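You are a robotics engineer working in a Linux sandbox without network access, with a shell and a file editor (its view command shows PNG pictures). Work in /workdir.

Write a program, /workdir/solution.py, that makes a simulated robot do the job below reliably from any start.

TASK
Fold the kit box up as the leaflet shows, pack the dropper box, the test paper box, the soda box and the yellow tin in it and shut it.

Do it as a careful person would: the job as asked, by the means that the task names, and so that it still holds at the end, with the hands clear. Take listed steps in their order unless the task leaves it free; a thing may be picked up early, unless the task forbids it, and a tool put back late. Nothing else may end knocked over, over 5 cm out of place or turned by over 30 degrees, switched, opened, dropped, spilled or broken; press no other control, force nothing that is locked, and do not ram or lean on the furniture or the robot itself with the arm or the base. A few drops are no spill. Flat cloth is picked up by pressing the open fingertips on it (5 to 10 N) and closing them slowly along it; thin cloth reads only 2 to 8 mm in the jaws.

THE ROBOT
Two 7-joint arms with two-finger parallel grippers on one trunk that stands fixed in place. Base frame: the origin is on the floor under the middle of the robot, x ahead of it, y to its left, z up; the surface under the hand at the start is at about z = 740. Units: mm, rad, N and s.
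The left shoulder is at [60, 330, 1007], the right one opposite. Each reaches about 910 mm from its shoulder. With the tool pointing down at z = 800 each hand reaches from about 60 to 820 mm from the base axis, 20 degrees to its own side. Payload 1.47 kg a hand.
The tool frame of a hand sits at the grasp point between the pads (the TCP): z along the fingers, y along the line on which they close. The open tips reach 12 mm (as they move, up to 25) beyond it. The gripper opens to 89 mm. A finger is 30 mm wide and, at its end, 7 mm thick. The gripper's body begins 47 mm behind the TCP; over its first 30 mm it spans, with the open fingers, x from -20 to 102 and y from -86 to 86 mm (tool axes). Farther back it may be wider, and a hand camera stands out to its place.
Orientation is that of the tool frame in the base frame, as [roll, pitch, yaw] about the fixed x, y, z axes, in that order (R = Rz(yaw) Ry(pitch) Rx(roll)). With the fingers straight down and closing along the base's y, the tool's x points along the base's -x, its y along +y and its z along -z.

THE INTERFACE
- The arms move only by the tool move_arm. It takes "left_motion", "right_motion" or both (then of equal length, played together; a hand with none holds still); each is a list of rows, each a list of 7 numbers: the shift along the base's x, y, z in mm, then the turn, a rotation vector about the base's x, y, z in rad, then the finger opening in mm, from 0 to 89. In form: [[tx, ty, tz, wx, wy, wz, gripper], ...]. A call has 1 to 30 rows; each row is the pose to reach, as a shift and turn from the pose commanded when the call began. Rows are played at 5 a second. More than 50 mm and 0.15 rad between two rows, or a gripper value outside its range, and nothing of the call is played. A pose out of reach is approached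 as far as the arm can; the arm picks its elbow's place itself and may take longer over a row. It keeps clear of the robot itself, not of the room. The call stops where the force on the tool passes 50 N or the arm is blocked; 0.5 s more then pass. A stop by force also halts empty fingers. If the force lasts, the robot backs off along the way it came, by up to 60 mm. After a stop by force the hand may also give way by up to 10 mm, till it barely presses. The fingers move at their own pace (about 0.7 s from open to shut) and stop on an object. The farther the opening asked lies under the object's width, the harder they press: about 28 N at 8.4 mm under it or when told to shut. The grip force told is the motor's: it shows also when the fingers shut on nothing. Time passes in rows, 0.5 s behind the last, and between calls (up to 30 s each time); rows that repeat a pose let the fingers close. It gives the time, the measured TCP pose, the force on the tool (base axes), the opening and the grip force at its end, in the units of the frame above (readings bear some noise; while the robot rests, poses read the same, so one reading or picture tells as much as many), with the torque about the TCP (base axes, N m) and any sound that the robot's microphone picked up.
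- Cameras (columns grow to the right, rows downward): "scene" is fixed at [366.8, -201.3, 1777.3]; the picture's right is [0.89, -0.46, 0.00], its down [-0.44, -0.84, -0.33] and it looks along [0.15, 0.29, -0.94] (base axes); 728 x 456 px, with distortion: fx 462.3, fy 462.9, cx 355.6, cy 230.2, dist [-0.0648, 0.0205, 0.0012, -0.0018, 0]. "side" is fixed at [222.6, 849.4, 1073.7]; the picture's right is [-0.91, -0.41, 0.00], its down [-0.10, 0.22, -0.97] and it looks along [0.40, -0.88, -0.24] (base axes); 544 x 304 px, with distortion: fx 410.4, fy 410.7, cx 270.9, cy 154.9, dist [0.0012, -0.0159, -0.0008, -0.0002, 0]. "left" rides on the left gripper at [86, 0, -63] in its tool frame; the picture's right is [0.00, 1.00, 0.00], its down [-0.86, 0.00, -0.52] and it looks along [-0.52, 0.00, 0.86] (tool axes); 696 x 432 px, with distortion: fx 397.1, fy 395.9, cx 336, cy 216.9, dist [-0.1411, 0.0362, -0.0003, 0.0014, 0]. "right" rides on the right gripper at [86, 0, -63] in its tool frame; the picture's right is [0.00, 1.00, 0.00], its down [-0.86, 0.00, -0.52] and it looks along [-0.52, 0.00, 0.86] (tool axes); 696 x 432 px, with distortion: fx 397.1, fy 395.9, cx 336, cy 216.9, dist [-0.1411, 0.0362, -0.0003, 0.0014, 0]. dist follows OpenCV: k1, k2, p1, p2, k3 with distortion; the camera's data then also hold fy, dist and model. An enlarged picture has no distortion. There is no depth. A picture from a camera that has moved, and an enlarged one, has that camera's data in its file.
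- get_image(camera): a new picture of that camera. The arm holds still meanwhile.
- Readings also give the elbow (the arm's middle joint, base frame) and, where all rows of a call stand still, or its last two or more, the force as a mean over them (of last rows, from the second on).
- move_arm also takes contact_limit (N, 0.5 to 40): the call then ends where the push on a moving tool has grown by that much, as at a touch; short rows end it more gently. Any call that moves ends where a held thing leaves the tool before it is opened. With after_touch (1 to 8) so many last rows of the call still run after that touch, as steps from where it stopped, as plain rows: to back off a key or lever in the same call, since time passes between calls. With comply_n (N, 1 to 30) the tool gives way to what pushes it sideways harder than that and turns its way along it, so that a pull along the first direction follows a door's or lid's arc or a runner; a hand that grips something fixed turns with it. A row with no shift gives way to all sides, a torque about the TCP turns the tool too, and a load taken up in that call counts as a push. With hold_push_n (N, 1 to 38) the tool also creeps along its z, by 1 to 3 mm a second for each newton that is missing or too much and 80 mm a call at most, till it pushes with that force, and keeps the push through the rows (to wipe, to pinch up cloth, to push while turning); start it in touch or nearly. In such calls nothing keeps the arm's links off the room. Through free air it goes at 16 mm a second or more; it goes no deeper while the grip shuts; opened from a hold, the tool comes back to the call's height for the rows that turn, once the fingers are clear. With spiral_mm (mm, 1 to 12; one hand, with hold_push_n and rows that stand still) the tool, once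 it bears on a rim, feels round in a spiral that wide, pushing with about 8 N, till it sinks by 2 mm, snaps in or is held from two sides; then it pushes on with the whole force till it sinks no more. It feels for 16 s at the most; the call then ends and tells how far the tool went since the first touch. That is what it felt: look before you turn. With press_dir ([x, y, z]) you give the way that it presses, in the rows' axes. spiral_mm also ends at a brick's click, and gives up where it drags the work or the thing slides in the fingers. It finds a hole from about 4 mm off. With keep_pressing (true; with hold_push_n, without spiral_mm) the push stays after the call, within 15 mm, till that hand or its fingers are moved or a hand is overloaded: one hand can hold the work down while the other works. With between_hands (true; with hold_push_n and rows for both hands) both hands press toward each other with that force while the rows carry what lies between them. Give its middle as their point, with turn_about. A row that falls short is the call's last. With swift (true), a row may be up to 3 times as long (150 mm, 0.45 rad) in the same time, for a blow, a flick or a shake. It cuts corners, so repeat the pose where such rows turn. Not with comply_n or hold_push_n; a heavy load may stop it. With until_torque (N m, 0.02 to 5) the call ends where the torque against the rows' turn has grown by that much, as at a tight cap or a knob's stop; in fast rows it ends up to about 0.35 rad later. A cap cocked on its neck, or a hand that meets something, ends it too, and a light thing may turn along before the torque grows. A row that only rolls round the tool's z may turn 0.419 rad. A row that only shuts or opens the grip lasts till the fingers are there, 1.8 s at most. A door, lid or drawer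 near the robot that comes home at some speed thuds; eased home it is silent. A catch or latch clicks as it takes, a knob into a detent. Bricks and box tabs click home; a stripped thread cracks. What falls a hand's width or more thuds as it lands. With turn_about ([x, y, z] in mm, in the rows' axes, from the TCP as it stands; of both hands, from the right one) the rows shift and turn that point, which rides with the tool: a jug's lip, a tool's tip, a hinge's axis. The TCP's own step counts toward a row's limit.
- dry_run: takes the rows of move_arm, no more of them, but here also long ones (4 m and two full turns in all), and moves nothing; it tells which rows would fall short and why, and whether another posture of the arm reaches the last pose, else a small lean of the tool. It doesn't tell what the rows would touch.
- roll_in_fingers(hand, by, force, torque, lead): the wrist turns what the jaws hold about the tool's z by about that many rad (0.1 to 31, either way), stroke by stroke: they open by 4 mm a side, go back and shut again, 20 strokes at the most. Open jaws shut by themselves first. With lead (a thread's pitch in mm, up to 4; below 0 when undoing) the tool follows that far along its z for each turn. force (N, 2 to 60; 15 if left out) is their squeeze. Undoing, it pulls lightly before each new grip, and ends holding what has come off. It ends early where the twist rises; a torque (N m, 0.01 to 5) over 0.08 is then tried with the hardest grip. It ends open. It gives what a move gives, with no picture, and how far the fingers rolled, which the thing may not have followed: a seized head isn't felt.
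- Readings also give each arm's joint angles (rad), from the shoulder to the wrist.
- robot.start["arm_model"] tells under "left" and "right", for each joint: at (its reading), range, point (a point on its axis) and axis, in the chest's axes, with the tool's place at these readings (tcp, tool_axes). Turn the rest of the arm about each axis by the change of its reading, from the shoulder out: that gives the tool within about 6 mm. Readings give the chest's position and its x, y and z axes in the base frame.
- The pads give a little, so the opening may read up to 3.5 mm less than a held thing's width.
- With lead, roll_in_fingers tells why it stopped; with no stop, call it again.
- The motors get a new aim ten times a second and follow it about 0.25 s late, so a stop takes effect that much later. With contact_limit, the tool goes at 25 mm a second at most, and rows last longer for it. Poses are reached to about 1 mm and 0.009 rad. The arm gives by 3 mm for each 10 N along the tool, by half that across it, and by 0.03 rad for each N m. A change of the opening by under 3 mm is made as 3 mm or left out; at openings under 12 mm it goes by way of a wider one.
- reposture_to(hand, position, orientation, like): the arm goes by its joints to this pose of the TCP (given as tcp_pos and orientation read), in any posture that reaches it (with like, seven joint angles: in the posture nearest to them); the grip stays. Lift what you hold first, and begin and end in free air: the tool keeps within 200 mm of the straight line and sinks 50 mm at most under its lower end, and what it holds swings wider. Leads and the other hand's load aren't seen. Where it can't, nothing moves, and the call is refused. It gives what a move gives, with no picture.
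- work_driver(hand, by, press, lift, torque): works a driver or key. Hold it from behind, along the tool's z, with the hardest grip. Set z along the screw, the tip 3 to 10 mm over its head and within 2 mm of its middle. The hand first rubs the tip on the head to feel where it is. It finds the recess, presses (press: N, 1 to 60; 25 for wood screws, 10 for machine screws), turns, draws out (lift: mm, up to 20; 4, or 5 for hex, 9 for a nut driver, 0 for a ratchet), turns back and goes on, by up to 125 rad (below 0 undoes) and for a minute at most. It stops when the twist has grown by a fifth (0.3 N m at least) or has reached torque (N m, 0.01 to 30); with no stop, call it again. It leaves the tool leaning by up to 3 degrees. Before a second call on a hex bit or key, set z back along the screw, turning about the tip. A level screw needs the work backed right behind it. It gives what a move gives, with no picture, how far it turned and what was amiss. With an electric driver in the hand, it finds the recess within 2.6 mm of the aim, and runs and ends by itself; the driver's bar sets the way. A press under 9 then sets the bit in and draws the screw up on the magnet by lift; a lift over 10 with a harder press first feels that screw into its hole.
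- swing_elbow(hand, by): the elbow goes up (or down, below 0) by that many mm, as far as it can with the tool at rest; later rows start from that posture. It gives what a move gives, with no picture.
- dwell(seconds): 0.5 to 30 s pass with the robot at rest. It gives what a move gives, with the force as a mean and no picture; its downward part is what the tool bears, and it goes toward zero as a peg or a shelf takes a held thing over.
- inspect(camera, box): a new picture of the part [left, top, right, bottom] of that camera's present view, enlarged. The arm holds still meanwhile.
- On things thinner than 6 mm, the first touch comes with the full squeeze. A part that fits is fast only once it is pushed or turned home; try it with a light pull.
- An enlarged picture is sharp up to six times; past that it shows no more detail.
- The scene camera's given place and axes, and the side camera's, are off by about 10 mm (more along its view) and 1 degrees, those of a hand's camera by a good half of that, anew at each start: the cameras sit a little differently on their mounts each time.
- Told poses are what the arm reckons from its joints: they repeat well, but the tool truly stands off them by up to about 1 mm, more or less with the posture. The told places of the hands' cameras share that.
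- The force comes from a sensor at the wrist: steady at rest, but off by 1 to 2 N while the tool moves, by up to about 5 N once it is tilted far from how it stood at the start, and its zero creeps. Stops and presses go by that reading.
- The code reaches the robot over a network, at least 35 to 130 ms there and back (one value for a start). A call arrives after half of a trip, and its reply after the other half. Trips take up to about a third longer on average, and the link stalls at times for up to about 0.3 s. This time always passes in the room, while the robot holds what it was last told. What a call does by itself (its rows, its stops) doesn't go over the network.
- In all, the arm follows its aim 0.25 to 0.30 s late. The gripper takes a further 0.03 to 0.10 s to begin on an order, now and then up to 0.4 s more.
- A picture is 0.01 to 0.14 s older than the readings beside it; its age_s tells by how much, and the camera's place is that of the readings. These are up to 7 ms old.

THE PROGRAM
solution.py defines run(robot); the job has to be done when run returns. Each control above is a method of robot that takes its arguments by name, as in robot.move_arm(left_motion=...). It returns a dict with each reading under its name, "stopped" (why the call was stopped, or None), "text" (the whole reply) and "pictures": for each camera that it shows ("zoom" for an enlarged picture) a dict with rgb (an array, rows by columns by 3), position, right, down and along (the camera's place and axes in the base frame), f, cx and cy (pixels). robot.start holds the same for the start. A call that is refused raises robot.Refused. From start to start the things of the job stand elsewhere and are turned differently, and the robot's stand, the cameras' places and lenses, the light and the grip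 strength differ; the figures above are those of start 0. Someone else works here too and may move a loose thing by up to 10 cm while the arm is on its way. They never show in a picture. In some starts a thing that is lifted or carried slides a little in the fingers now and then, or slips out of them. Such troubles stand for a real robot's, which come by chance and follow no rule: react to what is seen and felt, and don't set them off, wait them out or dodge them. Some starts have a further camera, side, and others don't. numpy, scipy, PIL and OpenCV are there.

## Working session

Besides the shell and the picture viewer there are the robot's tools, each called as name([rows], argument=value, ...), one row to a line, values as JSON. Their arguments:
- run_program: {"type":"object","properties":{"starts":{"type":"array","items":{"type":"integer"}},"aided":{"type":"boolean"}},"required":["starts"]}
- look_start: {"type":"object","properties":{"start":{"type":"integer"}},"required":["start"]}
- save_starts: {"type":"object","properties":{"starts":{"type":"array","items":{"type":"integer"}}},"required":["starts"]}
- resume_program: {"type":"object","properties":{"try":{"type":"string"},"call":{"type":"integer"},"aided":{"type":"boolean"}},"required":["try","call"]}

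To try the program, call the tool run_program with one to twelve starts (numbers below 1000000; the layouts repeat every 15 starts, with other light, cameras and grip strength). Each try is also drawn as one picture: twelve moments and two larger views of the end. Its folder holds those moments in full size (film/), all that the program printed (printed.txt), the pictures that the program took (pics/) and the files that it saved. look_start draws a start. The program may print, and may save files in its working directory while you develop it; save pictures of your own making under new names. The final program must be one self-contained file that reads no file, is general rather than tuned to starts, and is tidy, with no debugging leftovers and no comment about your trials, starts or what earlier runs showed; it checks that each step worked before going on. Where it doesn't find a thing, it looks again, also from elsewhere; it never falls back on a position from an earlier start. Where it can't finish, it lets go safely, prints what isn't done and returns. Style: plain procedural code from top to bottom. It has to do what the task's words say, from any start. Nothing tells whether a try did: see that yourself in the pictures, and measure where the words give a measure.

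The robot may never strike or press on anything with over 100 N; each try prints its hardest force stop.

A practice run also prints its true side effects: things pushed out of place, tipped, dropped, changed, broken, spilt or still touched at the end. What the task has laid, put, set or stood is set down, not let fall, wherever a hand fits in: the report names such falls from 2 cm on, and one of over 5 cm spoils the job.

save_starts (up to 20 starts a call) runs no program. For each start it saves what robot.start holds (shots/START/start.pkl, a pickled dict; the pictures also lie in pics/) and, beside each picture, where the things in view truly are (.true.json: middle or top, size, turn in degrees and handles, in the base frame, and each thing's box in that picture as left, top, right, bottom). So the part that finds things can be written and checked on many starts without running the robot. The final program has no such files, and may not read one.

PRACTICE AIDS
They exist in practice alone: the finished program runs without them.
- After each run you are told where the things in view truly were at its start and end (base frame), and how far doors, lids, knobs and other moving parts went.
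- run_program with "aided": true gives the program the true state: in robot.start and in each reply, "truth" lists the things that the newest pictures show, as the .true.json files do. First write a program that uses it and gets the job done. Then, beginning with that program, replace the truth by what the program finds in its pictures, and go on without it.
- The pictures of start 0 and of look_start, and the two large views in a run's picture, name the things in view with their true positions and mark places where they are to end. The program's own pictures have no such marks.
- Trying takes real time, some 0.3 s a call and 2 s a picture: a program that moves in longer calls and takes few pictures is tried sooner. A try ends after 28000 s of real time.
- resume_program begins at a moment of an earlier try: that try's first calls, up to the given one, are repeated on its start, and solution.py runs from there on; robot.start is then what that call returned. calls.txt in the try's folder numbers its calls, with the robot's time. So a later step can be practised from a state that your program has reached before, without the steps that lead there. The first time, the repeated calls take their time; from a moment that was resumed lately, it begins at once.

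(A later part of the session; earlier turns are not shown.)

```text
truly, parts that move: kit box right front ear turns from 90 (shut) to 0 (open) degrees: -0 at the start, -7.8 to 146 on the way, 89.6 at the end; kit box right lid wing turns from 90 (shut) to 0 (open) degrees: 0 at the start, -1.3 to 153 on the way, 90.1 at the end; kit box right side turns from 90 (shut) to 0 (open) degrees: -0 at the start, -2.4 to 138.3 on the way, 89.5 at the end; kit box right back ear turns from 90 (shut) to 0 (open) degrees: 0 at the start, -7.8 to 147 on the way, 89.4 at the end; kit box wall top turns from 90 (shut) to 0 (open) degrees: -0 at the start, -0.1 to 97.8 on the way, 90.9 at the end; kit box front wall turns from 90 (shut) to 0 (open) degrees: -0 at the start, -0.1 to 90.5 on the way, 89.4 at the end; kit box inner wall turns from 90 (shut) to 0 (open) degrees: 0 at the start, 0 to 108.9 on the way, 88.2 at the end; kit box lid turns from 90 (shut) to 0 (open) degrees: 0 at the start, -0.3 to 94.2 on the way, 94.2 at the end
   #160 MISREAD [-0.   0.9 -0.2] front e-=38/86
   #237 stopped: stopped in row 4 (left hand): the held thing left the tool; the commanded pose is now the  l[ -0.2 -69.3  44.4] F[-0.4 -0.4  3.2] r[-2.7 35.1 10.3] F[-0.9 -0.4 26.3]
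   #317 stopped: stopped in row 3 (right hand): the held thing left the tool; the commanded pose is now the l[  1.9 173.3  10.2] F[ 4.1  2.6 27.8] r[-89.1 245.6   1.9] F[-2.5  0.1 -0.5]
The kit box is folded, packed and shut.

start 41: the program ran to its end; ended at 1258 s after 669 calls; force stops 0; side effects: none; picture: runs/043_start41/film.png
truly, at the start (base frame, mm): kit box middle [658.0, 4.0, 741.0], turned 168.0 degrees; dropper box middle [502.0, -376.0, 750.0], turned -86.0 degrees; kit box inside top [657.0, 3.0, 743.0], turned 168.0 degrees; test paper box middle [544.0, 243.0, 749.0], turned 103.0 degrees; soda box middle [774.0, -345.0, 750.0], turned 92.0 degrees; yellow tin middle [759.0, 277.0, 749.0], turned -109.0 degrees; kit box right front ear middle [578.0, 136.0, 741.0], turned to -0.0 degrees (shut 90.0, open 0.0); kit box right lid wing middle [518.0, -191.0, 741.0], turned to 0.0 degrees (shut 90.0, open 0.0); kit box right side middle [554.0, 26.0, 741.0], turned to 0.0 degrees (shut 90.0, open 0.0); kit box right back ear middle [532.0, -82.0, 741.0], turned to 0.0 degrees (shut 90.0, open 0.0); kit box lid middle [613.0, -207.0, 741.0], turned to 0.0 degrees (shut 90.0, open 0.0); kit box lid flap middle [592.0, -306.0, 741.0], turned to 0.0 degrees (shut 90.0, open 0.0); kit box front wall middle [681.0, 113.0, 741.0], turned to -0.0 degrees (shut 90.0, open 0.0); kit box wall top middle [686.0, 139.0, 741.0], turned to -0.0 degrees (shut 90.0, open 0.0); kit box inner wall middle [692.0, 166.0, 741.0], turned to 0.0 degrees (shut 90.0, open 0.0); kit box back wall middle [635.0, -104.0, 741.0], turned to -0.0 degrees (shut 90.0, open 0.0)
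truly, at the end (base frame, mm): kit box middle [558.0, 71.0, 741.0], turned 179.0 degrees; dropper box middle [610.0, 23.0, 778.0], turned 179.0 degrees; kit box inside top [558.0, 69.0, 743.0], turned 179.0 degrees; test paper box middle [584.0, 323.0, 749.0], turned 135.0 degrees; soda box middle [774.0, -345.0, 750.0], turned 92.0 degrees; yellow tin middle [759.0, 277.0, 749.0], turned -109.0 degrees; kit box lid flap middle [555.0, -185.0, 889.0], turned to 50.1 degrees (shut 90.0, open 0.0); clothes peg middle [545.0, 506.0, 745.0], turned -70.0 degrees; peg pot middle [660.0, 491.0, 760.0], turned -90.0 degrees; silica gel tin middle [545.0, -561.0, 746.0], turned -90.0 degrees; crucible shelf middle [660.0, -561.0, 754.0], turned -20.0 degrees; small crucible middle [560.0, -641.0, 754.0], turned -90.0 degrees; kit box wall top middle [558.0, 154.0, 789.0], turned to 91.5 degrees (shut 90.0, open 0.0); kit box lid middle [556.0, -119.0, 820.0], turned to -0.6 degrees (shut 90.0, open 0.0); kit box front wall middle [558.0, 157.0, 766.0], turned to 89.4 degrees (shut 90.0, open 0.0); kit box right lid wing middle [479.0, -110.0, 837.0], turned to 89.6 degrees (shut 90.0, open 0.0)
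truly, parts that move: kit box right front ear turns from 90 (shut) to 0 (open) degrees: -0 at the start, -4.2 to 148.1 on the way, 89.6 at the end; kit box right lid wing turns from 90 (shut) to 0 (open) degrees: 0 at the start, -0.1 to 152 on the way, 89.6 at the end; kit box right side turns from 90 (shut) to 0 (open) degrees: 0 at the start, -0.2 to 136.5 on the way, 89.3 at the end; kit box right back ear turns from 90 (shut) to 0 (open) degrees: 0 at the start, -4.2 to 145.8 on the way, 85.7 at the end; kit box lid turns from 90 (shut) to 0 (open) degrees: 0 at the start, -0.6 to 11.2 on the way, -0.6 at the end; kit box lid flap turns from 90 (shut) to 0 (open) degrees: 0 at the start, -0.1 to 162.5 on the way, 50.1 at the end; kit box front wall turns from 90 (shut) to 0 (open) degrees: -0 at the start, -0.1 to 91 on the way, 89.4 at the end; kit box wall top turns from 90 (shut) to 0 (open) degrees: -0 at the start, -0.1 to 97.2 on the way, 91.5 at the end
bringing the blank into reach: the test paper box is not in the jaws
   #440 stopped: stopped in row 27 (right hand): the held thing left the tool; the commanded pose is now th l[  -5.3 -349.3  250. ] F[ 0.  -0.2  0. ] r[-24.3  34.4  60.8] F[-0.2  0.3 -0.2]
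packing: stopped in row 27 (right hand): the held thing left the tool; the commanded pose is now the measured one
Not done: packing did not work.

start 43: the program ran to its end; ended at 980 s after 517 calls; force stops 0; side effects: none; picture: runs/043_start43/film.png
truly, at the start (base frame, mm): kit box middle [596.0, 74.0, 741.0], turned -167.0 degrees; dropper box middle [636.0, -329.0, 750.0], turned 43.0 degrees; kit box inside top [596.0, 73.0, 743.0], turned -167.0 degrees; test paper box middle [683.0, 360.0, 749.0], turned 41.0 degrees; soda box middle [745.0, -355.0, 750.0], turned -161.0 degrees; yellow tin middle [693.0, 281.0, 749.0], turned 84.0 degrees; kit box lid flap middle [665.0, -235.0, 741.0], turned to 0.0 degrees (shut 90.0, open 0.0); kit box right lid wing middle [551.0, -161.0, 741.0], turned to 0.0 degrees (shut 90.0, open 0.0); kit box lid middle [643.0, -137.0, 741.0], turned to 0.0 degrees (shut 90.0, open 0.0); kit box left lid wing middle [737.0, -119.0, 741.0], turned to 0.0 degrees (shut 90.0, open 0.0); kit box back wall middle [620.0, -34.0, 741.0], turned to -0.0 degrees (shut 90.0, open 0.0); kit box right back ear middle [517.0, -56.0, 741.0], turned to 0.0 degrees (shut 90.0, open 0.0); clothes peg middle [495.0, 506.0, 745.0], turned -70.0 degrees; kit box left back ear middle [723.0, -10.0, 741.0], turned to 0.0 degrees (shut 90.0, open 0.0); kit box right side middle [493.0, 51.0, 741.0], turned to 0.0 degrees (shut 90.0, open 0.0); crucible shelf middle [610.0, -561.0, 754.0], turned -20.0 degrees
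truly, at the end (base frame, mm): kit box middle [503.0, 108.0, 741.0], turned 179.0 degrees; kit box inside top [503.0, 106.0, 743.0], turned 179.0 degrees; peg pot middle [610.0, 491.0, 760.0], turned -90.0 degrees; clothes peg middle [495.0, 506.0, 745.0], turned -70.0 degrees; silica gel tin middle [495.0, -561.0, 746.0], turned -90.0 degrees; crucible shelf middle [610.0, -561.0, 754.0], turned -20.0 degrees; kit box wall top middle [504.0, 191.0, 789.0], turned to 92.1 degrees (shut 90.0, open 0.0); kit box front wall middle [504.0, 195.0, 766.0], turned to 89.4 degrees (shut 90.0, open 0.0); small crucible middle [510.0, -641.0, 754.0], turned -90.0 degrees; kit box inner wall middle [504.0, 188.0, 766.0], turned to 87.0 degrees (shut 90.0, open 0.0); kit box lid flap middle [504.0, 183.0, 766.0], turned to 85.8 degrees (shut 90.0, open 0.0); desiccator lid middle [760.0, -571.0, 765.0], turned -90.0 degrees; small crucible middle [510.0, -711.0, 754.0], turned -90.0 degrees; desiccator bowl middle [660.0, -701.0, 770.0], turned -90.0 degrees; kit box lid middle [502.0, 101.0, 788.0], turned to 93.9 degrees (shut 90.0, open 0.0); kit box left side middle [584.0, 107.0, 766.0], turned to 89.5 degrees (shut 90.0, open 0.0)
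truly, parts that move: kit box lid flap turns from 90 (shut) to 0 (open) degrees: 0 at the start, -0.1 to 162.7 on the way, 85.8 at the end; kit box right lid wing turns from 90 (shut) to 0 (open) degrees: 0 at the start, -0.1 to 152.3 on the way, 89.5 at the end; kit box lid turns from 90 (shut) to 0 (open) degrees: 0 at the start, -0.4 to 93.9 on the way, 93.9 at the end; kit box left lid wing turns from 90 (shut) to 0 (open) degrees: 0 at the start, 0 to 152.4 on the way, 89.1 at the end; kit box back wall turns from 90 (shut) to 0 (open) degrees: -0 at the start, -0.2 to 90.5 on the way, 87.4 at the end; kit box right back ear turns from 90 (shut) to 0 (open) degrees: 0 at the start, -6.7 to 148.5 on the way, 89.4 at the end; kit box left back ear turns from 90 (shut) to 0 (open) degrees: 0 at the start, -2.8 to 145.1 on the way, 89.4 at the end; kit box right side turns from 90 (shut) to 0 (open) degrees: 0 at the start, -0.1 to 137.7 on the way, 89.5 at the end
   #224 stopped: stopped in row 5 (left hand): the held thing left the tool; the commanded pose is now the  l[  0.2 -77.2  17.7] F[2.  0.1 0. ] r[-1.4 34.5  9.2] F[-0.5 -2.  27.1]
   #432 stopped: stopped in row 5 (left hand): the held thing left the tool; the commanded pose is now the  l[-33.5 -22.   27.5] F[ 0.1 -0.   0.2] r[ 43.2 523.8 249.4] F[-0.8 -0.3  0.2]
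packing: stopped in row 5 (left hand): the held thing left the tool; the commanded pose is now the measured one
The kit box is folded, packed and shut.

start 44: the program ran to its end; ended at 1087 s after 576 calls; force stops 0; side effects: none; picture: runs/043_start44/film.png
truly, at the start (base frame, mm): kit box middle [604.0, -87.0, 741.0], turned -157.0 degrees; dropper box middle [485.0, -305.0, 750.0], turned -64.0 degrees; kit box inside top [605.0, -89.0, 743.0], turned -157.0 degrees; test paper box middle [683.0, 257.0, 749.0], turned -74.0 degrees; soda box middle [525.0, -402.0, 750.0], turned -53.0 degrees; yellow tin middle [736.0, 138.0, 749.0], turned -19.0 degrees; kit box right back ear middle [550.0, -230.0, 741.0], turned to 0.0 degrees (shut 90.0, open 0.0); kit box right lid wing middle [602.0, -327.0, 741.0], turned to 0.0 degrees (shut 90.0, open 0.0); clothes peg middle [495.0, 456.0, 745.0], turned -70.0 degrees; kit box right side middle [507.0, -129.0, 741.0], turned to 0.0 degrees (shut 90.0, open 0.0); kit box lid middle [689.0, -286.0, 741.0], turned to 0.0 degrees (shut 90.0, open 0.0); kit box back wall middle [647.0, -189.0, 741.0], turned to -0.0 degrees (shut 90.0, open 0.0); peg pot middle [610.0, 441.0, 760.0], turned -90.0 degrees; kit box lid flap middle [728.0, -379.0, 741.0], turned to 0.0 degrees (shut 90.0, open 0.0); teal t-shirt middle [706.0, 771.0, 763.0], its own corners (two of the hem, then the upper outer ends) [[654.0, 766.0, 747.0], [655.0, 766.0, 741.0], [740.0, 724.0, 741.0], [628.0, 888.0, 743.0]], the middle of its top edge [746.0, 818.0, 743.0], 21% lying open; silica gel tin middle [495.0, -611.0, 746.0], turned -90.0 degrees
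truly, at the end (base frame, mm): kit box middle [493.0, 73.0, 741.0], turned -177.0 degrees; kit box inside top [493.0, 71.0, 743.0], turned -177.0 degrees; peg pot middle [610.0, 441.0, 760.0], turned -90.0 degrees; clothes peg middle [495.0, 456.0, 745.0], turned -70.0 degrees; silica gel tin middle [495.0, -611.0, 746.0], turned -90.0 degrees; crucible shelf middle [610.0, -611.0, 754.0], turned -20.0 degrees; kit box wall top middle [489.0, 156.0, 789.0], turned to 91.3 degrees (shut 90.0, open 0.0); kit box front wall middle [489.0, 160.0, 766.0], turned to 89.4 degrees (shut 90.0, open 0.0); kit box inner wall middle [489.0, 152.0, 766.0], turned to 87.9 degrees (shut 90.0, open 0.0); kit box lid flap middle [489.0, 148.0, 766.0], turned to 85.9 degrees (shut 90.0, open 0.0); small crucible middle [510.0, -691.0, 754.0], turned -90.0 degrees; desiccator lid middle [760.0, -621.0, 765.0], turned -90.0 degrees; kit box lid middle [493.0, 66.0, 788.0], turned to 93.8 degrees (shut 90.0, open 0.0); kit box left side middle [575.0, 77.0, 766.0], turned to 89.4 degrees (shut 90.0, open 0.0); kit box left lid wing middle [570.0, 72.0, 769.0], turned to 90.7 degrees (shut 90.0, open 0.0); small crucible middle [510.0, -761.0, 754.0], turned -90.0 degrees
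truly, parts that move: kit box right back ear turns from 90 (shut) to 0 (open) degrees: 0 at the start, -6.1 to 145.6 on the way, 89.4 at the end; kit box right lid wing turns from 90 (shut) to 0 (open) degrees: 0 at the start, -0.1 to 152.6 on the way, 89.8 at the end; kit box right side turns from 90 (shut) to 0 (open) degrees: 0 at the start, -0.2 to 137.5 on the way, 89.4 at the end; kit box lid turns from 90 (shut) to 0 (open) degrees: 0 at the start, -0.5 to 93.8 on the way, 93.8 at the end; kit box back wall turns from 90 (shut) to 0 (open) degrees: -0 at the start, -0.2 to 90.5 on the way, 87.4 at the end; kit box lid flap turns from 90 (shut) to 0 (open) degrees: 0 at the start, -0.1 to 162.2 on the way, 85.9 at the end; kit box inner wall turns from 90 (shut) to 0 (open) degrees: 0 at the start, -0.3 to 108.9 on the way, 87.9 at the end; kit box wall top turns from 90 (shut) to 0 (open) degrees: -0 at the start, -0 to 98 on the way, 91.3 at the end
   #276 stopped: stopped in row 4 (left hand): the held thing left the tool; the commanded pose is now the  l[  0.1 -70.   42.7] F[-0.6 -2.   5.5] r[-3.  35.2  9.8] F[-2.1  0.7 26.1]
The kit box is folded, packed and shut.
```

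```bash
cd /workdir/runs; sed -n '/== 15/,$p' 043_start41/log.txt | cut -c1-170 | head -90; grep -h "twisted" 043_*/log.txt | cut -c1-150 | head -30
```

```text
== 15 #422 t=812 packing
   #428 [548.5  71.2 180.5] sc707 2s back wa=40 | err [-0.1 -1.4  0.2] 
   twisted left [ 1.1  0.1 -1.3  1.9  0.1  1.2  0.7]
   untwisted [-0.1  0.  -0.1  1.9  0.   1.2  0.9] None [ 540.5  420.3 1002.6  419.6    0.    -0.    89. ]
   see dropper box right 94 0.95 [ 502.6 -376.1] err [ 0.6 -0.1] 0
   grip dropper box 29.6 6.0 [-0.  0.] 52.7
   route 72 [150. 350.] [150.  55.] [-25.  35.]
   #440 stopped: stopped in row 27 (right hand): the held thing left the tool; the commanded pose is now th l[  -5.3 -349.3  250. ] F[ 0.  -0.2  0. ] r[-24.3  34.4  60.8]
packing: stopped in row 27 (right hand): the held thing left the tool; the commanded pose is now the measured one
   twisted right [ 0.7  0.1 -1.   1.9  0.1  1.2  0.8]
   untwisted [-0.   0.  -0.2  1.9  0.   1.2  0.9] None [ 540.  -420.2 1002.8  -60.1   -0.     0.    89. ]
   #450 [548.5  71.2 180.5] sc680 1s back wa=40 | err [-0.1 -1.4  0.2] 
   see dropper box top 0 0.86 [613.4  21. ] err [ 8.4 -6. ] -8
   see dropper box left 352 0.53 [595.   32.7] err [-10.    5.7] 16
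   see dropper box above 0 0.84 [610.3  25.7] err [ 5.3 -1.3] -2
   nudge True [61.6 45.8 72.4] [-40.    1.4] [85. 30. 20.]
   #464 [548.5  71.2 180.5] sc629 1s back wa=41 | err [-0.3 -1.4 -0.1] 
   see dropper box top 0 0.86 [611.6  20.7] err [ 8.6 -5.3] -7
   see dropper box left 354 0.56 [593.3  30.6] err [-9.7  4.6] 11
   see dropper box above 0 0.86 [608.   25.2] err [ 5.  -0.8] -1
   nudge True [59.7 46.4 70.2] [-40.   0.] [85. 30. 20.]
   #478 [548.9  70.8 180.5] sc677 1s back wa=40 | err [-0.3 -1.6  0. ] 
   see dropper box top 0 0.86 [611.8  20.3] err [ 8.8 -5.7] -6
   see dropper box left 354 0.57 [593.9  30.8] err [-9.1  4.8] 12
   see dropper box above 0 0.86 [607.7  25.3] err [ 4.7 -0.7] 0
   nudge True [58.6 46.9 68.8] [-40.   0.] [85. 30. 20.]
   #492 [549.9  70.4 180.5] sc647 1s back wa=39 | err [-0.5 -2.   0.2] 
   see dropper box top 0 0.86 [612.7  20. ] err [ 8.7 -6. ] -6
   see dropper box left 354 0.56 [594.7  30.2] err [-9.3  4.2] 12
   see dropper box above 0 0.86 [608.5  24.7] err [ 4.5 -1.3] 0
   nudge True [58.3 46.7 69.1] [-40.   0.] [85. 30. 20.]
   #506 [550.5  70.4 180.3] sc672 1s back wa=40 | err [-0.1 -2.  -0. ] 
   see dropper box top 0 0.86 [613.3  19.9] err [ 9.3 -6.1] -6
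   see dropper box left 354 0.56 [594.7  30.3] err [-9.3  4.3] 12
   see dropper box above 0 0.85 [609.3  24.6] err [ 5.3 -1.4] 0
   nudge True [58.9 46.4 69.5] [-40.   0.] [85. 30. 20.]
   #520 [550.5  70.4 180.3] sc682 1s back wa=40 | err [-0.1 -1.6  0.1] 
   see dropper box top 0 0.86 [613.3  19.9] err [ 9.3 -6.1] -6
   see dropper box left 354 0.57 [595.1  29.7] err [-8.9  3.7] 12
   see dropper box above 0 0.85 [609.7  24.6] err [ 5.7 -1.4] 0
   nudge True [58.8 45.9 68.7] [-40.   0.] [85. 30. 20.]
   #534 [551.5  70.4 180.3] sc660 1s back wa=40 | err [-0.3 -1.4  0.3] 
   see dropper box top 0 0.86 [614.3  19.7] err [ 9.3 -5.3] -8
   see dropper box left 352 0.56 [596.1  30.3] err [-8.9  5.3] 12
   see dropper box above 0 0.85 [610.3  24. ] err [ 5.3 -1. ] -2
   nudge True [58.7 46.4 69.4] [-40.    1.4] [85. 30. 20.]
   #548 [552.1  70.4 180. ] sc644 1s back wa=40 | err [-0.3 -1.4 -0.1] 
   see dropper box top 0 0.86 [614.6  19.3] err [ 8.6 -5.7] -8
   see dropper box left 352 0.57 [596.6  30.1] err [-9.4  5.1] 12
   see dropper box above 0 0.86 [610.4  24.1] err [ 4.4 -0.9] -2
   nudge True [58.6 46.2 69.3] [-40.    1.4] [85. 30. 20.]
   #562 [552.7  70.  180. ] sc671 3s back wa=40 | err [-0.1 -1.8  0. ] 
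   see dropper box top 0 0.86 [615.1  18.8] err [ 9.1 -6.2] -8
   see dropper box left 352 0.57 [597.   29.7] err [-9.   4.7] 12
   see dropper box above 0 0.86 [611.4  23.7] err [ 5.4 -1.3] -2
   nudge True [59.2 46.2 69.5] [-40.    1.4] [85. 30. 20.]
   #576 [553.1  70.  179.9] sc659 2s back wa=40 | err [-0.1 -1.8 -0.1] 
   see dropper box top 0 0.86 [615.7  18.8] err [ 9.7 -6.2] -8
   see dropper box left 352 0.56 [597.   29.7] err [-9.   4.7] 12
   see dropper box above 0 0.86 [611.6  23.4] err [ 5.6 -1.6] -2
   nudge True [58.7 46.2 69.1] [-40.    1.4] [85. 30. 20.]
   #590 [553.7  69.6 180. ] sc661 1s back wa=38 | err [-0.5 -1.8  0.2] 
   see dropper box top 0 0.87 [616.   18.3] err [ 9.  -5.7] -8
   see dropper box left 352 0.57 [597.8  29.2] err [-9.2  5.2] 12
   see dropper box above 0 0.85 [611.9  22.9] err [ 4.9 -1.1] -2
   nudge True [58.7 47.  69.1] [-40.    1.4] [85. 30. 20.]
   #606 [554.7  69.6 179.6] sc658 1s back wa=40 | err [-0.1 -1.8 -0.2] 
   see dropper box top 0 0.86 [616.6  17.9] err [ 8.6 -6.1] -8
   see dropper box left 352 0.57 [598.7  29.1] err [-9.3  5.1] 12
   see dropper box above 0 0.86 [612.6  22.9] err [ 4.6 -1.1] -2
   nudge True [58.9 46.1 69. ] [-40.    1.4] [85. 30. 20.]
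   #622 [555.3  69.2 179.6] sc676 1s back wa=39 | err [-0.3 -1.8 -0.2] 
   see dropper box top 0 0.86 [617.3  17.7] err [ 9.3 -6.3] -8
   twisted left [ 0.9  0.1 -1.1  1.9  0.1  1.2  0.8]
   untwisted [-0.1  0.  -0.   1.9 -0.   1.2  0.9] None [ 538.9  419.9 1002.9  420.1   -0.    -0.    89. ]
   see dropper box left 352 0.57 [599.1  29.1] err [-8.9  5.1] 12
   see dropper box above 0 0.85 [613.   22.7] err [ 5.  -1.3] -2
   nudge True [58.5 46.1 69. ] [-40.    1.4] [85. 30. 20.]
   #639 [555.9  69.2 179.6] sc667 2s back wa=39 | err [-0.5 -1.4 -0.1] 
   see dropper box top 0 0.86 [617.8  17.6] err [ 8.8 -6.4] -8
   see dropper box left 352 0.57 [599.9  28.4] err [-9.1  4.4] 12
   see dropper box above 0 0.86 [613.7  22.4] err [ 4.7 -1.6] -2
   nudge True [58.3 46.2 68.6] [-40.    1.4] [85. 30. 20.]
   #653 [556.9  69.2 179.5] sc664 1s back wa=39 | err [-0.3 -1.4 -0.1] 
   see dropper box top 0 0.86 [618.9  17.4] err [ 8.9 -5.6] -8
   see dropper box left 352 0.57 [600.1  28.1] err [-9.9  5.1] 12
   see dropper box above 0 0.86 [614.7  22. ] err [ 4.7 -1. ] -2
   nudge True [58.3 46.7 69. ] [-40.    1.4] [85. 30. 20.]
Not done: packing did not work.
   #669 end [557.6  70.6 179.6] 
   twisted left [ 1.6 -0.4 -1.6  1.9 -0.4  1.3  1.2]
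   untwisted [ 0.1  0.  -0.2  1.9  0.   1.2  0.9] None [ 540.6  419.6 1002.4  420.2   -0.    -0.    89. ]
   twisted right [ 1.1  0.2 -1.4  1.9  0.2  1.2  0.7]
   untwisted [-0.1  0.  -0.1  1.9  0.   1.2  0.9] None [ 540.9 -420.6 1002.4  -60.1    0.    -0.    89. ]
   twisted left [ 1.6 -0.2 -1.7  1.9 -0.2  1.2  1.1]
   untwisted [-0.1  0.  -0.   1.9  0.   1.2  0.9] None [ 539.2  419.7 1002.4  420.4   -0.     0.    89. ]
   twisted right [ 1.   0.1 -1.2  1.9  0.1  1.2  0.8]
   untwisted [-0.1  0.  -0.1  1.9  0.   1.2  0.9] None [ 540.6 -420.8 1002.6  -60.     0.    -0.    89. ]
   twisted left [ 0.8  0.1 -1.   1.9  0.1  1.2  0.8]
   untwisted [-0.1  0.  -0.1  1.9  0.   1.2  0.9] None [ 540.5  419.8 1002.5  420.    -0.     0.    89. ]
   twisted left [ 1.7 -0.2 -1.8  1.9 -0.2  1.2  1. ]
   untwisted [-0.1  0.  -0.   1.9  0.   1.2  0.9] None [ 540.5  419.7 1002.1  419.7   -0.    -0.    89. ]
   twisted left [ 1.6 -0.2 -1.7  1.9 -0.2  1.2  1. ]
   untwisted [-0.2  0.   0.   1.9 -0.   1.2  0.9] None [ 540.4  419.3 1002.1  419.7   -0.    -0.    89. ]
   twisted right [ 0.9  0.1 -1.2  1.9  0.1  1.2  0.8]
   untwisted [-0.1  0.  -0.1  1.9  0.   1.2  0.8] None [ 539.3 -420.3 1002.2  -59.5   -0.    -0.    89. ]
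   twisted left [ 1.6 -0.4 -1.6  1.9 -0.4  1.3  1.2]
   untwisted [ 0.1  0.  -0.3  1.9  0.   1.2  0.9] None [ 540.2  419.4 1002.5  420.1   -0.    -0.    89. ]
   twisted right [ 0.8  0.1 -1.   1.9  0.1  1.2  0.8]
   untwisted [-0.1  0.  -0.1  1.9  0.   1.2  0.9] None [ 539.2 -420.2 1002.2  -60.2   -0.    -0.    89. ]
   twisted left [ 1.6 -0.3 -1.7  1.9 -0.3  1.3  1.1]
   untwisted [-0.1  0.  -0.   1.9  0.   1.2  0.9] None [ 540.4  420.  1003.6  419.9    0.    -0.    89. ]
   twisted left [ 0.8  0.1 -1.   1.9  0.1  1.2  0.8]
   untwisted [-0.2  0.  -0.   1.9 -0.   1.2  0.9] None [ 539.5  419.9 1003.   420.1   -0.    -0.    89. ]
   twisted right [ 1.6 -0.2 -1.7  1.9 -0.2  1.2  1. ]
   untwisted [-0.1  0.  -0.1  1.9  0.   1.2  0.9] None [ 539.6 -419.  1002.6  -60.1   -0.    -0.    89. ]
   twisted right [ 0.8  0.1 -1.   1.9  0.1  1.2  0.8]
   untwisted [-0.1  0.  -0.   1.9  0.   1.2  0.9] None [ 540.1 -419.5 1002.   -60.1   -0.    -0.    89. ]
   twisted left [ 0.8  0.1 -1.   1.9  0.1  1.2  0.8]
   untwisted [-0.   0.  -0.2  1.9  0.   1.2  0.8] None [ 540.1  420.  1001.4  419.7    0.     0.    89. ]
```

View /workdir/runs/043_start41/film.png

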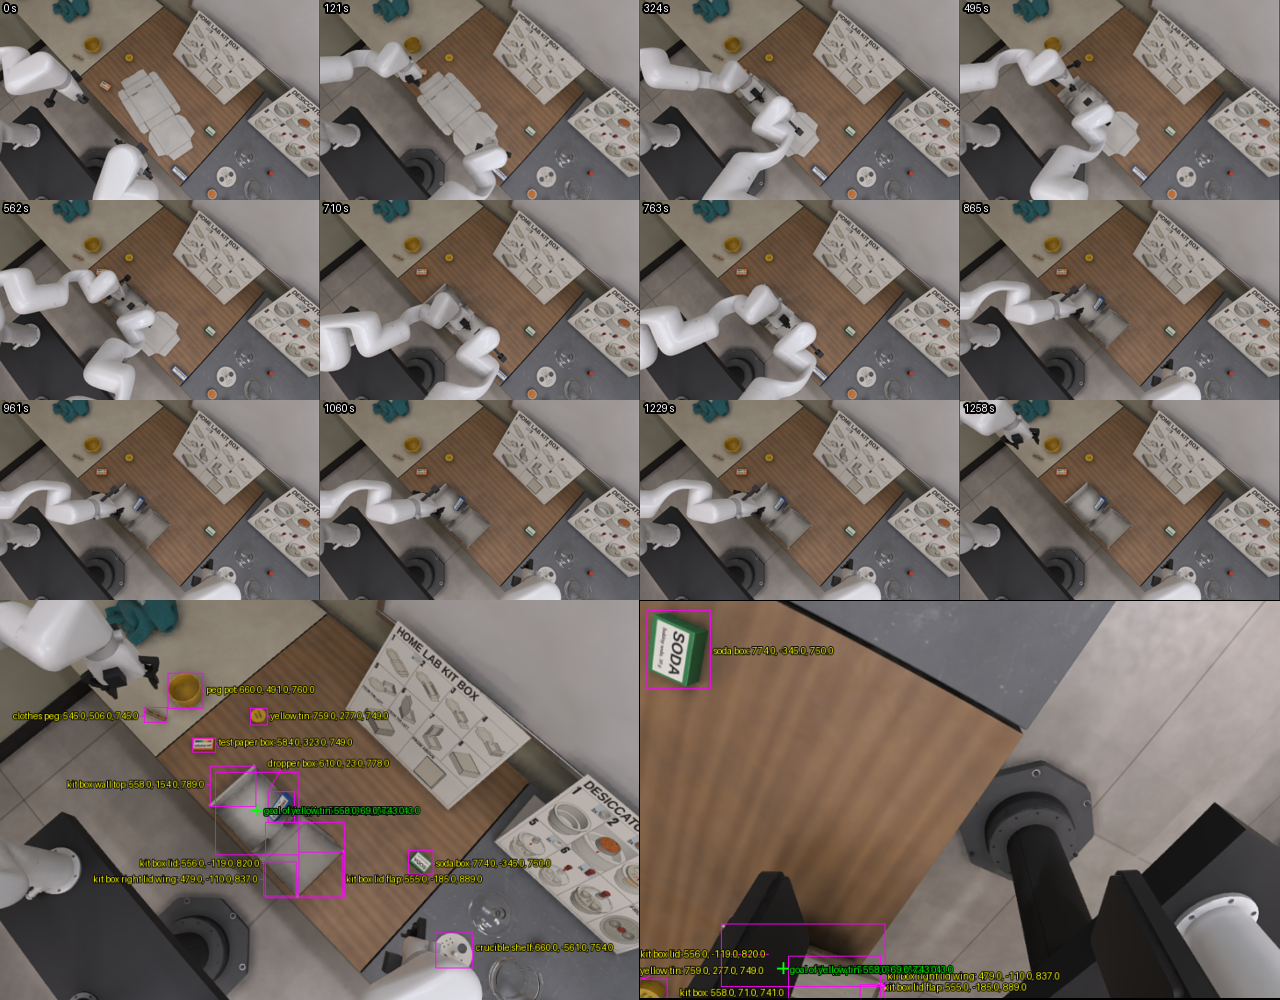

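```bash
cd /workdir/dev; cat mont.py; ls ../runs/043_start41/pics | grep png | sed -n '300,345p' | tr '\n' ' '; grep -n "^44[0-9]\|^45[0-9]\|^46[0-4]" ../runs/043_start41/calls.txt | cut -c1-220
```

```text
import sys,glob,os
from PIL import Image, ImageDraw
# usage: mont.py out cols width files...   (files relative to the last run folder unless they exist)
out,cols,w=sys.argv[1],int(sys.argv[2]),int(sys.argv[3])
d=os.environ.get('RUN') or sorted(glob.glob('/workdir/runs/*'))[-1]
fs=[]
for a in sys.argv[4:]:
    g=sorted(glob.glob(a)) or sorted(glob.glob(d+'/'+a)) or sorted(glob.glob(d+'/'+a+'.png'))
    fs+=[x for x in g if x.endswith('.png')]
ims=[Image.open(f).convert('RGB') for f in fs]
ims=[i.resize((w,int(i.height*w/i.width)),Image.LANCZOS) for i in ims]
h=max(i.height for i in ims); rows=(len(ims)+cols-1)//cols
W=Image.new('RGB',(w*cols,h*rows)); D=ImageDraw.Draw(W)
for k,(i,f) in enumerate(zip(ims,fs)):
    W.paste(i,(w*(k%cols),h*(k//cols))); D.text((w*(k%cols)+3,h*(k//cols)+2),'/'.join(f.split('/')[-2:])[:-4],fill=(255,255,0))
W.save('/workdir/v/'+out+'.png'); print(d,len(fs),W.size)
440:440 849.2 s move_arm
441:441 850.6 s move_arm
442:442 852.2 s move_arm
443:443 853.5 s move_arm
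444:444 854.9 s move_arm
445:445 858.8 s move_arm
446:446 860.8 s reposture_to
447:447 863.8 s move_arm
448:448 863.9 s get_image
449:449 864.9 s get_image
450:450 865.0 s get_image
451:451 867.9 s move_arm
452:452 868.0 s get_image
453:453 869.7 s move_arm
454:454 871.9 s move_arm
455:455 872.0 s get_image
456:456 875.1 s move_arm
457:457 878.1 s move_arm
458:458 882.9 s move_arm
459:459 884.2 s move_arm
460:460 885.4 s move_arm
461:461 887.6 s move_arm
462:462 887.7 s get_image
463:463 888.9 s get_image
464:464 889.0 s get_image
```

```bash
cd /workdir/dev; ls ../runs/043_start41/pics | grep png | tail -110 | head -30 | tr '\n' ' '
```

```text
375_scene.png 376_side.png 378_right.png 379_scene.png 380_side.png 390_scene.png 391_side.png 398_right.png 399_scene.png 400_side.png 402_right.png 403_scene.png 404_side.png 414_scene.png 415_side.png 422_right.png 423_scene.png 424_side.png 428_right.png 429_scene.png 430_side.png 436_right.png 437_scene.png 438_side.png 442_scene.png 443_side.png 448_right.png 449_scene.png 450_side.png 456_left.png 
```

```bash
cd /workdir/dev; ls ../runs/043_start41/pics | grep png | tail -80 | head -22 | tr '\n' ' '
```

```text
457_scene.png 458_side.png 463_right.png 479_left.png 480_scene.png 481_side.png 483_left.png 486_left.png 493_left.png 494_scene.png 495_side.png 497_left.png 500_left.png 507_left.png 508_scene.png 509_side.png 511_left.png 514_left.png 521_left.png 522_scene.png 523_side.png 525_left.png 
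```

```bash
cd /workdir/dev; RUN=/workdir/runs/043_start41 python3 mont.py out 2 696 pics/479_left pics/483_left pics/486_left pics/481_side
```

```text
/workdir/runs/043_start41 4 (1392, 864)
```

View /workdir/v/out.png

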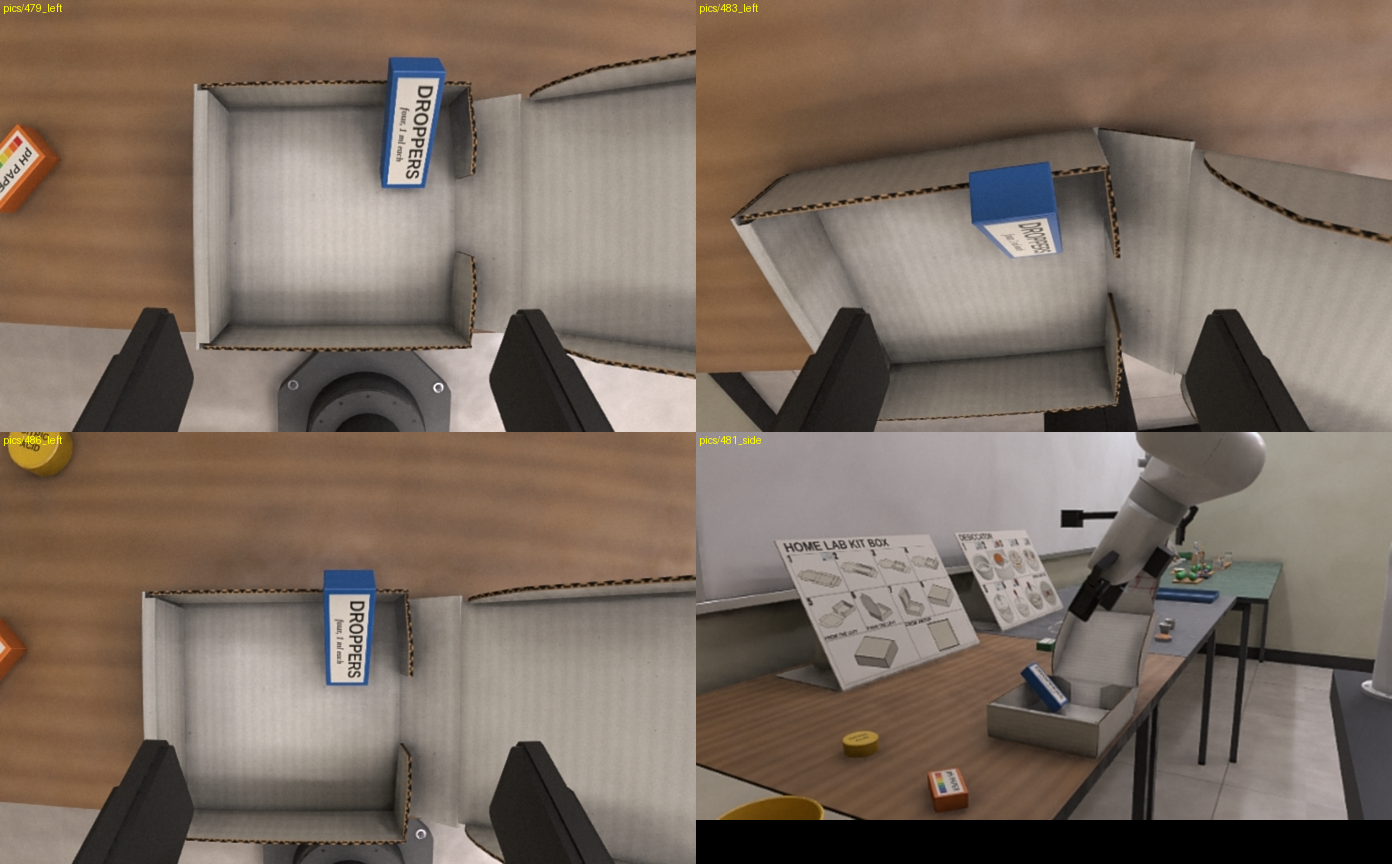

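```bash
cd /workdir/runs; sed -n '/== 9 /,/== 11 /p' 043_start37/log.txt | cut -c1-190; echo ------; sed -n '1,/== 4 /p' 043_start35/log.txt | cut -c1-170
```

```text
== 9 #219 t=408 raising the front wall
   #226 [455.2  50.3 180.2] sc976 10s front w=-1 wall to=2 | err [-0.4  1.   0.3] 
   braced r[-0.8 36.2  9.2] F[-0.9  1.5 26. ] w0.0
   lift 0.2 [46.6 -0.4] [41.1 25.4] [33.6 37.2] [-2.1 -7.9  3.1]
   further l[   0.  -129.8   48.7] F[-2.5 -7.9  8.7] w54.0
   #237 lifted [455.8  49.2 180. ] wall to=20
   over l[   0.6 -112.3   42.8] F[ 0.6 -2.9  0.7] w52.5
   pinch l[   0.7 -134.5   20.2] F[0.5 2.6 0.8] w3.0
   #243 SHORT right 16.2 [ 0.1 -0.3 -1. ] [0.3 0.4 0.4 2.3 0.7 0.4 1.5]
   #250 [456.2  50.1 180.2] sc296 2s | err [0.4 0.9 0.2] front w=41 wall to=34
   hold floor rear r[ 0.4 34.8  9.3] F[-0.4 -2.9 26.5] w0.0
   #261 [456.6  50.1 180.6] sc736 8s front w=41 wall to=6 | err [0.4 0.9 0.6] 
== 10 #261 t=489 locking the front wall
   #268 [455.2  50.7 180.1] sc954 11s front w=40 wall to=7 | err [-1.   1.7  0.1] 
   #272 rolled [456.4  49.  180.2] front w=86 wall to=73 inner w=12 side+=83 front e+=104 side-=84 front e-=101
   #275 backed [456.4  48.8 180.2] wall to=82 inner w=8 side+=87 side-=87
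   down l[ -0.7 -72.2  20.3] F[-0.3  2.1  2.7] w36.6
   #278 down [456.4  48.8 180.2] front w=89 wall to=97 inner w=45 side+=90 front e+=89 side-=90 front e-=90
   closing l[ -0.3 -76.5  16.9] F[-0.1  0.6  5.2] w29.2
   #281 closing [456.4  48.8 180.2] inner w=58
   closing l[ -0.3 -77.3  17.3] F[0.4 3.4 1.6] w23.7
   #284 closing [456.4  48.8 180.2] wall to=93 inner w=66
   closing l[ -0.2 -78.1  18.1] F[2.  6.2 0.7] w16.6
   #287 closing [456.4  48.8 180.2] wall to=80 inner w=85
   closing l[ -0.  -80.6  18.7] F[1.3 2.3 0.5] w11.1
   #290 closing [456.4  49.  180.2] wall to=70 inner w=106
   seat l[ -0.4 -81.1  18.5] F[-5.2 -1.7 17.4] w10.4
   #300 [455.6  48.3 180.1] sc850 8s front w=88 wall to=88 | err [-0.8 -0.3 -0.2] 
   #301 SHORT right 16.64 [ 0.2 -0.5 -1.3] [0.3 0.4 0.4 2.2 0.7 0.4 1.5]
   #306 [456.   46.9 180.1] sc704 3s | err [ 0.7 -1.   0. ] front w=51 wall to=51 inner w=61 side+=83 front e+=85 side-=83 front e-=85
   hold front wall l[ -0.6 -77.4  52.3] F[ 3.9  1.8 21.4] w0.0
   #312 SHORT left 17.82 [-0.1 -0.3  0.4] [ 1.9 -0.8 -1.7  2.5 -0.3  0.5  0.4]
   twisted left [ 1.6 -0.3 -1.7  1.9 -0.3  1.3  1.1]
   untwisted [-0.1  0.  -0.   1.9  0.   1.2  0.9] None [ 540.4  420.  1003.6  419.9    0.    -0.    89. ]
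   #323 [455.8  55.3 180.2] sc790 14s front w=61 wall to=39 | err [3.2 6.  0. ] front w=49
   #323 MISREAD [3.2 6.  0. ] front w=61/49 wall to=39/57
   #327 [448.4  58.5 180.8] sc416 2s | err [-4.3  9.2  0.4] 
   #327 MISREAD [-4.3  9.2  0.4]
   hold floor rear r[-0.3 35.1  9.7] F[ 0.  -2.7 26.3] w0.0
   #335 backed [452.6  49.4 180.3] front w=78 wall to=45 front e+=94 front e-=89
   down l[  0.3 -75.1  18.9] F[0.4 0.7 1.2] w34.0
   #338 down [452.6  49.4 180.3] front w=88 wall to=72 inner w=88 side+=88 front e+=89 side-=88
   closing l[  0.5 -77.3  15.4] F[-0.3  2.5  3.1] w28.9
   #341 closing [452.6  49.4 180.3] wall to=75 inner w=94
   closing l[ -0.3 -77.3  15.5] F[ 1.2  8.  -3. ] w22.6
   #344 closing [452.6  49.4 180.3] wall to=70 inner w=103
   closing l[ -1.4 -77.9  15.7] F[ 0.8 10.1 -5.3] w14.8
   #347 closing [452.2  50.2 180.7] inner w=109
   closing l[ -1.9 -76.7  16.2] F[ 0.  13.7  0.6] w10.7
   #350 closing [451.8  52.6 180.9] 
   seat l[ -1.7 -77.4  16. ] F[-7.3  8.6  9.9] w9.2
   #360 [450.   50.7 180.7] sc739 17s front w=87 wall to=88 | err [-2.2 -0.9 -0.1] wall to=75 inner w=103
   #361 SHORT right 17.65 [-0.   0.1 -0.8] [0.3 0.4 0.3 2.2 0.8 0.4 1.5]
   #366 [452.4  49.7 180.6] sc698 1s | err [ 0.8 -1.2 -0.3] 
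   #369 heard: click, click
   hold front wall l[ -0.3 -78.2  52.7] F[ 3.4  2.4 20.5] w0.0
   #372 SHORT left 12.24 [-0.1 -0.3  0.2] [ 2.  -0.3 -1.8  2.5  0.6  0.5 -0.3]
== 11 #373 t=695 folding a wing ('wing', 1)
------
== 1 #0 t=0 survey
   survey 0 0.9 0.98 [-1.   0.8 -9.9 -0.8  0.8 -0.5] [-5.8 -4.4  4.2 -0.1  0.2 -0.6]
   survey 1 0.91 0.98 [-0.9  0.7 -9.9 -0.7  0.9 -0.5] [-5.9 -4.5  4.3 -0.   0.1 -0.6]
== 2 #7 t=16 bringing the blank into reach
   stock 658 [629.8 113.7 182.6] [630.6 113.8 182.9]
   arrange [629.8 113.7 182.6] [506.  49. 180.]
   stock 574 [514.   46.5 180. ] [513.5  45.7 180.1]
   arrange [514.   46.5 180. ] [506.  49. 180.]
   stock 574 [504.3  49.5 179.8] [503.9  49.  179.9]
   arrange [504.3  49.5 179.8] [506.  49. 180.]
   #36 [498.9  49.3 179.2] sc305 3s | err [-4.9  0.3 -0.7] 
   #36 MISREAD [-4.9  0.3 -0.7]
   hold floor rear r[-0.1 34.7  9.2] F[-1.8 -0.1 28.2] w0.0
   #44 [498.9  49.5 179.2] sc319 1s | err [-4.9  0.5 -0.8] 
   #44 MISREAD [-4.9  0.5 -0.8]
== 3 #44 t=104 folding a side ('side', 1)
   #48 [499.7  49.5 179.6] sc339 1s side+=-2 | err [-4.1  0.5 -0.4] 
   #48 MISREAD [-4.1  0.5 -0.4] side+=-2/0
   braced r[-1.  35.   9.1] F[-5.8  1.  28.4] w0.0
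   lift 0.1 [47.7  1.2] [38.8 25.8] [28.9 36.2] [ 9.3 -2.1  4.5]
   further l[ 70.2 -37.7  47.6] F[ 7.7 -2.6 10.4] w54.1
   #59 lifted [501.3  49.7 181.2] side+=34
   over l[ 29.9 -34.4  29.7] F[ 1.9 -0.5  6.3] w52.8
   #68 [501.7  50.3 180.8] sc296 3s side+=86 | err [-0.1  0.6 -0.4] side+=80
== 4 #68 t=148 folding a side ('side', -1)
```

```bash
cd /workdir/runs; for s in 34 39 43; do echo "--- $s"; sed -n '/== 15 /,/== 16 /p' 043_start$s/log.txt | grep -v twisted | cut -c1-120 | grep -B4 -A9 "packing:" ; done; for s in 36 41; do echo "--- $s"; grep -B4 -A6 "not in the jaws" 043_start$s/log.txt | cut -c1-120; done
```

```text
--- 34
   put dropper box True [-24.5  33.9   7.7] 6.0 29.6
   #417 [551.9  75.5 180.5] sc751 1s back wa=39 | err [ 0.1 -1.3 -0.2] 
   see dropper box top 0 0.96 [526.7  41.8] err [ 0.7 -0.2] -1
   see yellow tin left 0 0.9 [745.4 284.3] err [1.4 0.3] 19
packing: a finger lands beside the yellow tin too soon
   #430 [551.9  75.5 180.5] sc745 2s back wa=38 | err [ 0.1 -1.3 -0.2] 
   see dropper box top 0 0.97 [526.5  41.5] err [ 0.5 -0.5] -1
   see yellow tin left 0 0.85 [754.  229.1] err [1.  2.1] 19
   see yellow tin left 0 0.92 [752.6 227.1] err [-0.4  0.1] 19
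   grip yellow tin 45.5 5.0 [0. 0.] 0.0
   route 73 [44. 35.]
   put yellow tin True [44.5 34.4  7.2] 5.0 45.5
   #451 [551.9  75.7 180.7] sc702 1s back wa=39 | err [ 0.1 -1.1 -0.1] 
   see dropper box top 0 0.96 [526.9  42.2] err [0.9 0.2] -1
--
   see test paper box left 72 0.94 [811.6 211.5] err [0.6 0.5] -1
   grip test paper box 37.4 9.89 [-0.2  0. ] 24.61
   route 78 [-33. -22.]
   #459 stopped: stopped in row 3 (left hand): the held thing left the tool; the commanded pose is now the  l[ 260.6 -13
packing: stopped in row 3 (left hand): the held thing left the tool; the commanded pose is now the measured one
   #467 [551.9  75.7 180.7] sc737 1s back wa=39 | err [ 0.1 -1.1 -0.1] 
   see dropper box top 0 0.97 [526.5  41.8] err [ 0.5 -0.2] -1
   see yellow tin top 0 0.93 [598.3  41.9] err [ 0.3 -0.1] 18
   see test paper box left 72 0.97 [816.4 208.6] err [ 0.4 -0.4] 0
   grip test paper box 37.4 10.6 [-0.2  0. ] 26.84
   route 78 [-33. -22.]
   put test paper box True [-33.1 -22.5  16.1] 10.6 37.4
   #485 [552.3  75.3 180.5] sc760 1s back wa=39 | err [ 0.1 -1.1 -0.1] 
   see dropper box top 0 0.97 [526.8  41.6] err [-0.2  0.6] -1
--- 39
   see test paper box left 266 0.96 [513.5 283.3] err [0.5 1.3] 0
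   grip test paper box 35.3 5.0 [-0.  0.] 4.7
   route 71 [150. 350.] [150.  55.] [-33. -22.]
   #458 stopped: stopped in row 22 (left hand): the held thing left the tool; the commanded pose is now the l[147.   54.
packing: stopped in row 22 (left hand): the held thing left the tool; the commanded pose is now the measured one
   #467 [ 557.8 -125.4    0.8] sc680 1s back wa=40 | err [ 0.  -0.1  0.2] 
   see dropper box top 0 0.98 [532.3 -89.9] err [ 0.3 -0.9] -1
   see yellow tin top 0 0.97 [601.7 -90.6] err [-0.3 -0.6] -71
   see test paper box right 86 0.94 [708.6 -10.8] err [-0.4 -2.8] 0
   see test paper box right 2 0.96 [708.2  -8.4] err [-0.8 -0.4] 0
   grip test paper box 35.7 5.0 [-0. -0.] 2.19
   route 71 [125.  55.] [-33. -22.]
   put test paper box True [-32.7 -22.3   7.1] 5.0 35.7
   #490 [ 557.8 -125.4    0.8] sc681 1s back wa=40 | err [ 0.  -0.1  0.2] 
--- 43
   see test paper box left 220 0.96 [683.3 360.5] err [0.3 0.5] 1
   grip test paper box 35.5 5.0 [-0. -0.] 30.9
   route 73 [-33. -22.]
   #432 stopped: stopped in row 5 (left hand): the held thing left the tool; the commanded pose is now the  l[-33.5 -22.
packing: stopped in row 5 (left hand): the held thing left the tool; the commanded pose is now the measured one
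   #440 [502.1 103.9 179.4] sc653 1s back wa=39 | err [-1.3 -0.5 -0.3] 
   see dropper box top 0 0.98 [475.1  70.4] err [-0.9  0.4] 1
   see test paper box top 0 0.98 [469.6 126.9] err [-0.4  0.9] 1
   see yellow tin top 0 0.96 [546.6  70. ] err [-0.4  1. ] -83
   see soda box right 18 0.93 [ 745.  -353.8] err [-0.   1.2] -1
   grip soda box 38.0 6.0 [0. 0.] 0.9
   route 72 [125.  55.] [ 35. -22.]
   put soda box True [ 35.7 -22.2   8.1] 6.0 38.0
   #461 [502.5 103.9 179.4] sc644 1s back wa=38 | err [-0.9 -0.5 -0.3] 
--- 36
   stock 611 [618.1 160.8 144.7] [619.1 162.3 144.6]
   arrange [618.1 160.8 144.7] [506.  73. 180.]
   see dropper box right 70 0.93 [ 556.1 -243.6] err [-0.9  0.4] 0
   grip dropper box 20.8 6.0 [0. 0.] 3.5
bringing the blank into reach: the dropper box is not in the jaws
   stock 612 [618.1 160.7 144.7] [619.1 162.4 144.6]
   arrange [618.1 160.7 144.7] [506.  73. 180.]
   see dropper box right 68 0.95 [ 621.7 -266.4] err [-0.3 -0.4] 1
   grip dropper box 29.6 6.0 [0. 0.] 3.4
   park dropper box [  14.6  656.  -244.    45. ]
   route 50 [265. 308.]
--- 41
   stock 728 [656.9   3.6 168.1] [657.9   4.2 167.9]
   arrange [656.9   3.6 168.1] [554.  73. 180.]
   see test paper box left 286 0.96 [544.1 242.9] err [ 0.1 -0.1] 1
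   grip test paper box 26.9 5.0 [0. 0.] 3.8
bringing the blank into reach: the test paper box is not in the jaws
   stock 732 [656.9   3.8 168.1] [657.9   4.2 167.9]
   arrange [656.9   3.8 168.1] [554.  73. 180.]
   see test paper box left 284 0.97 [579.9 327.6] err [-1.1 -2.4] -1
   see test paper box left 274 0.96 [580.9 331.6] err [-0.1  1.6] -1
   grip test paper box 35.5 5.0 [ 0. -0.] 4.3
   park test paper box [  6.6 584.  324.  135. ]
```

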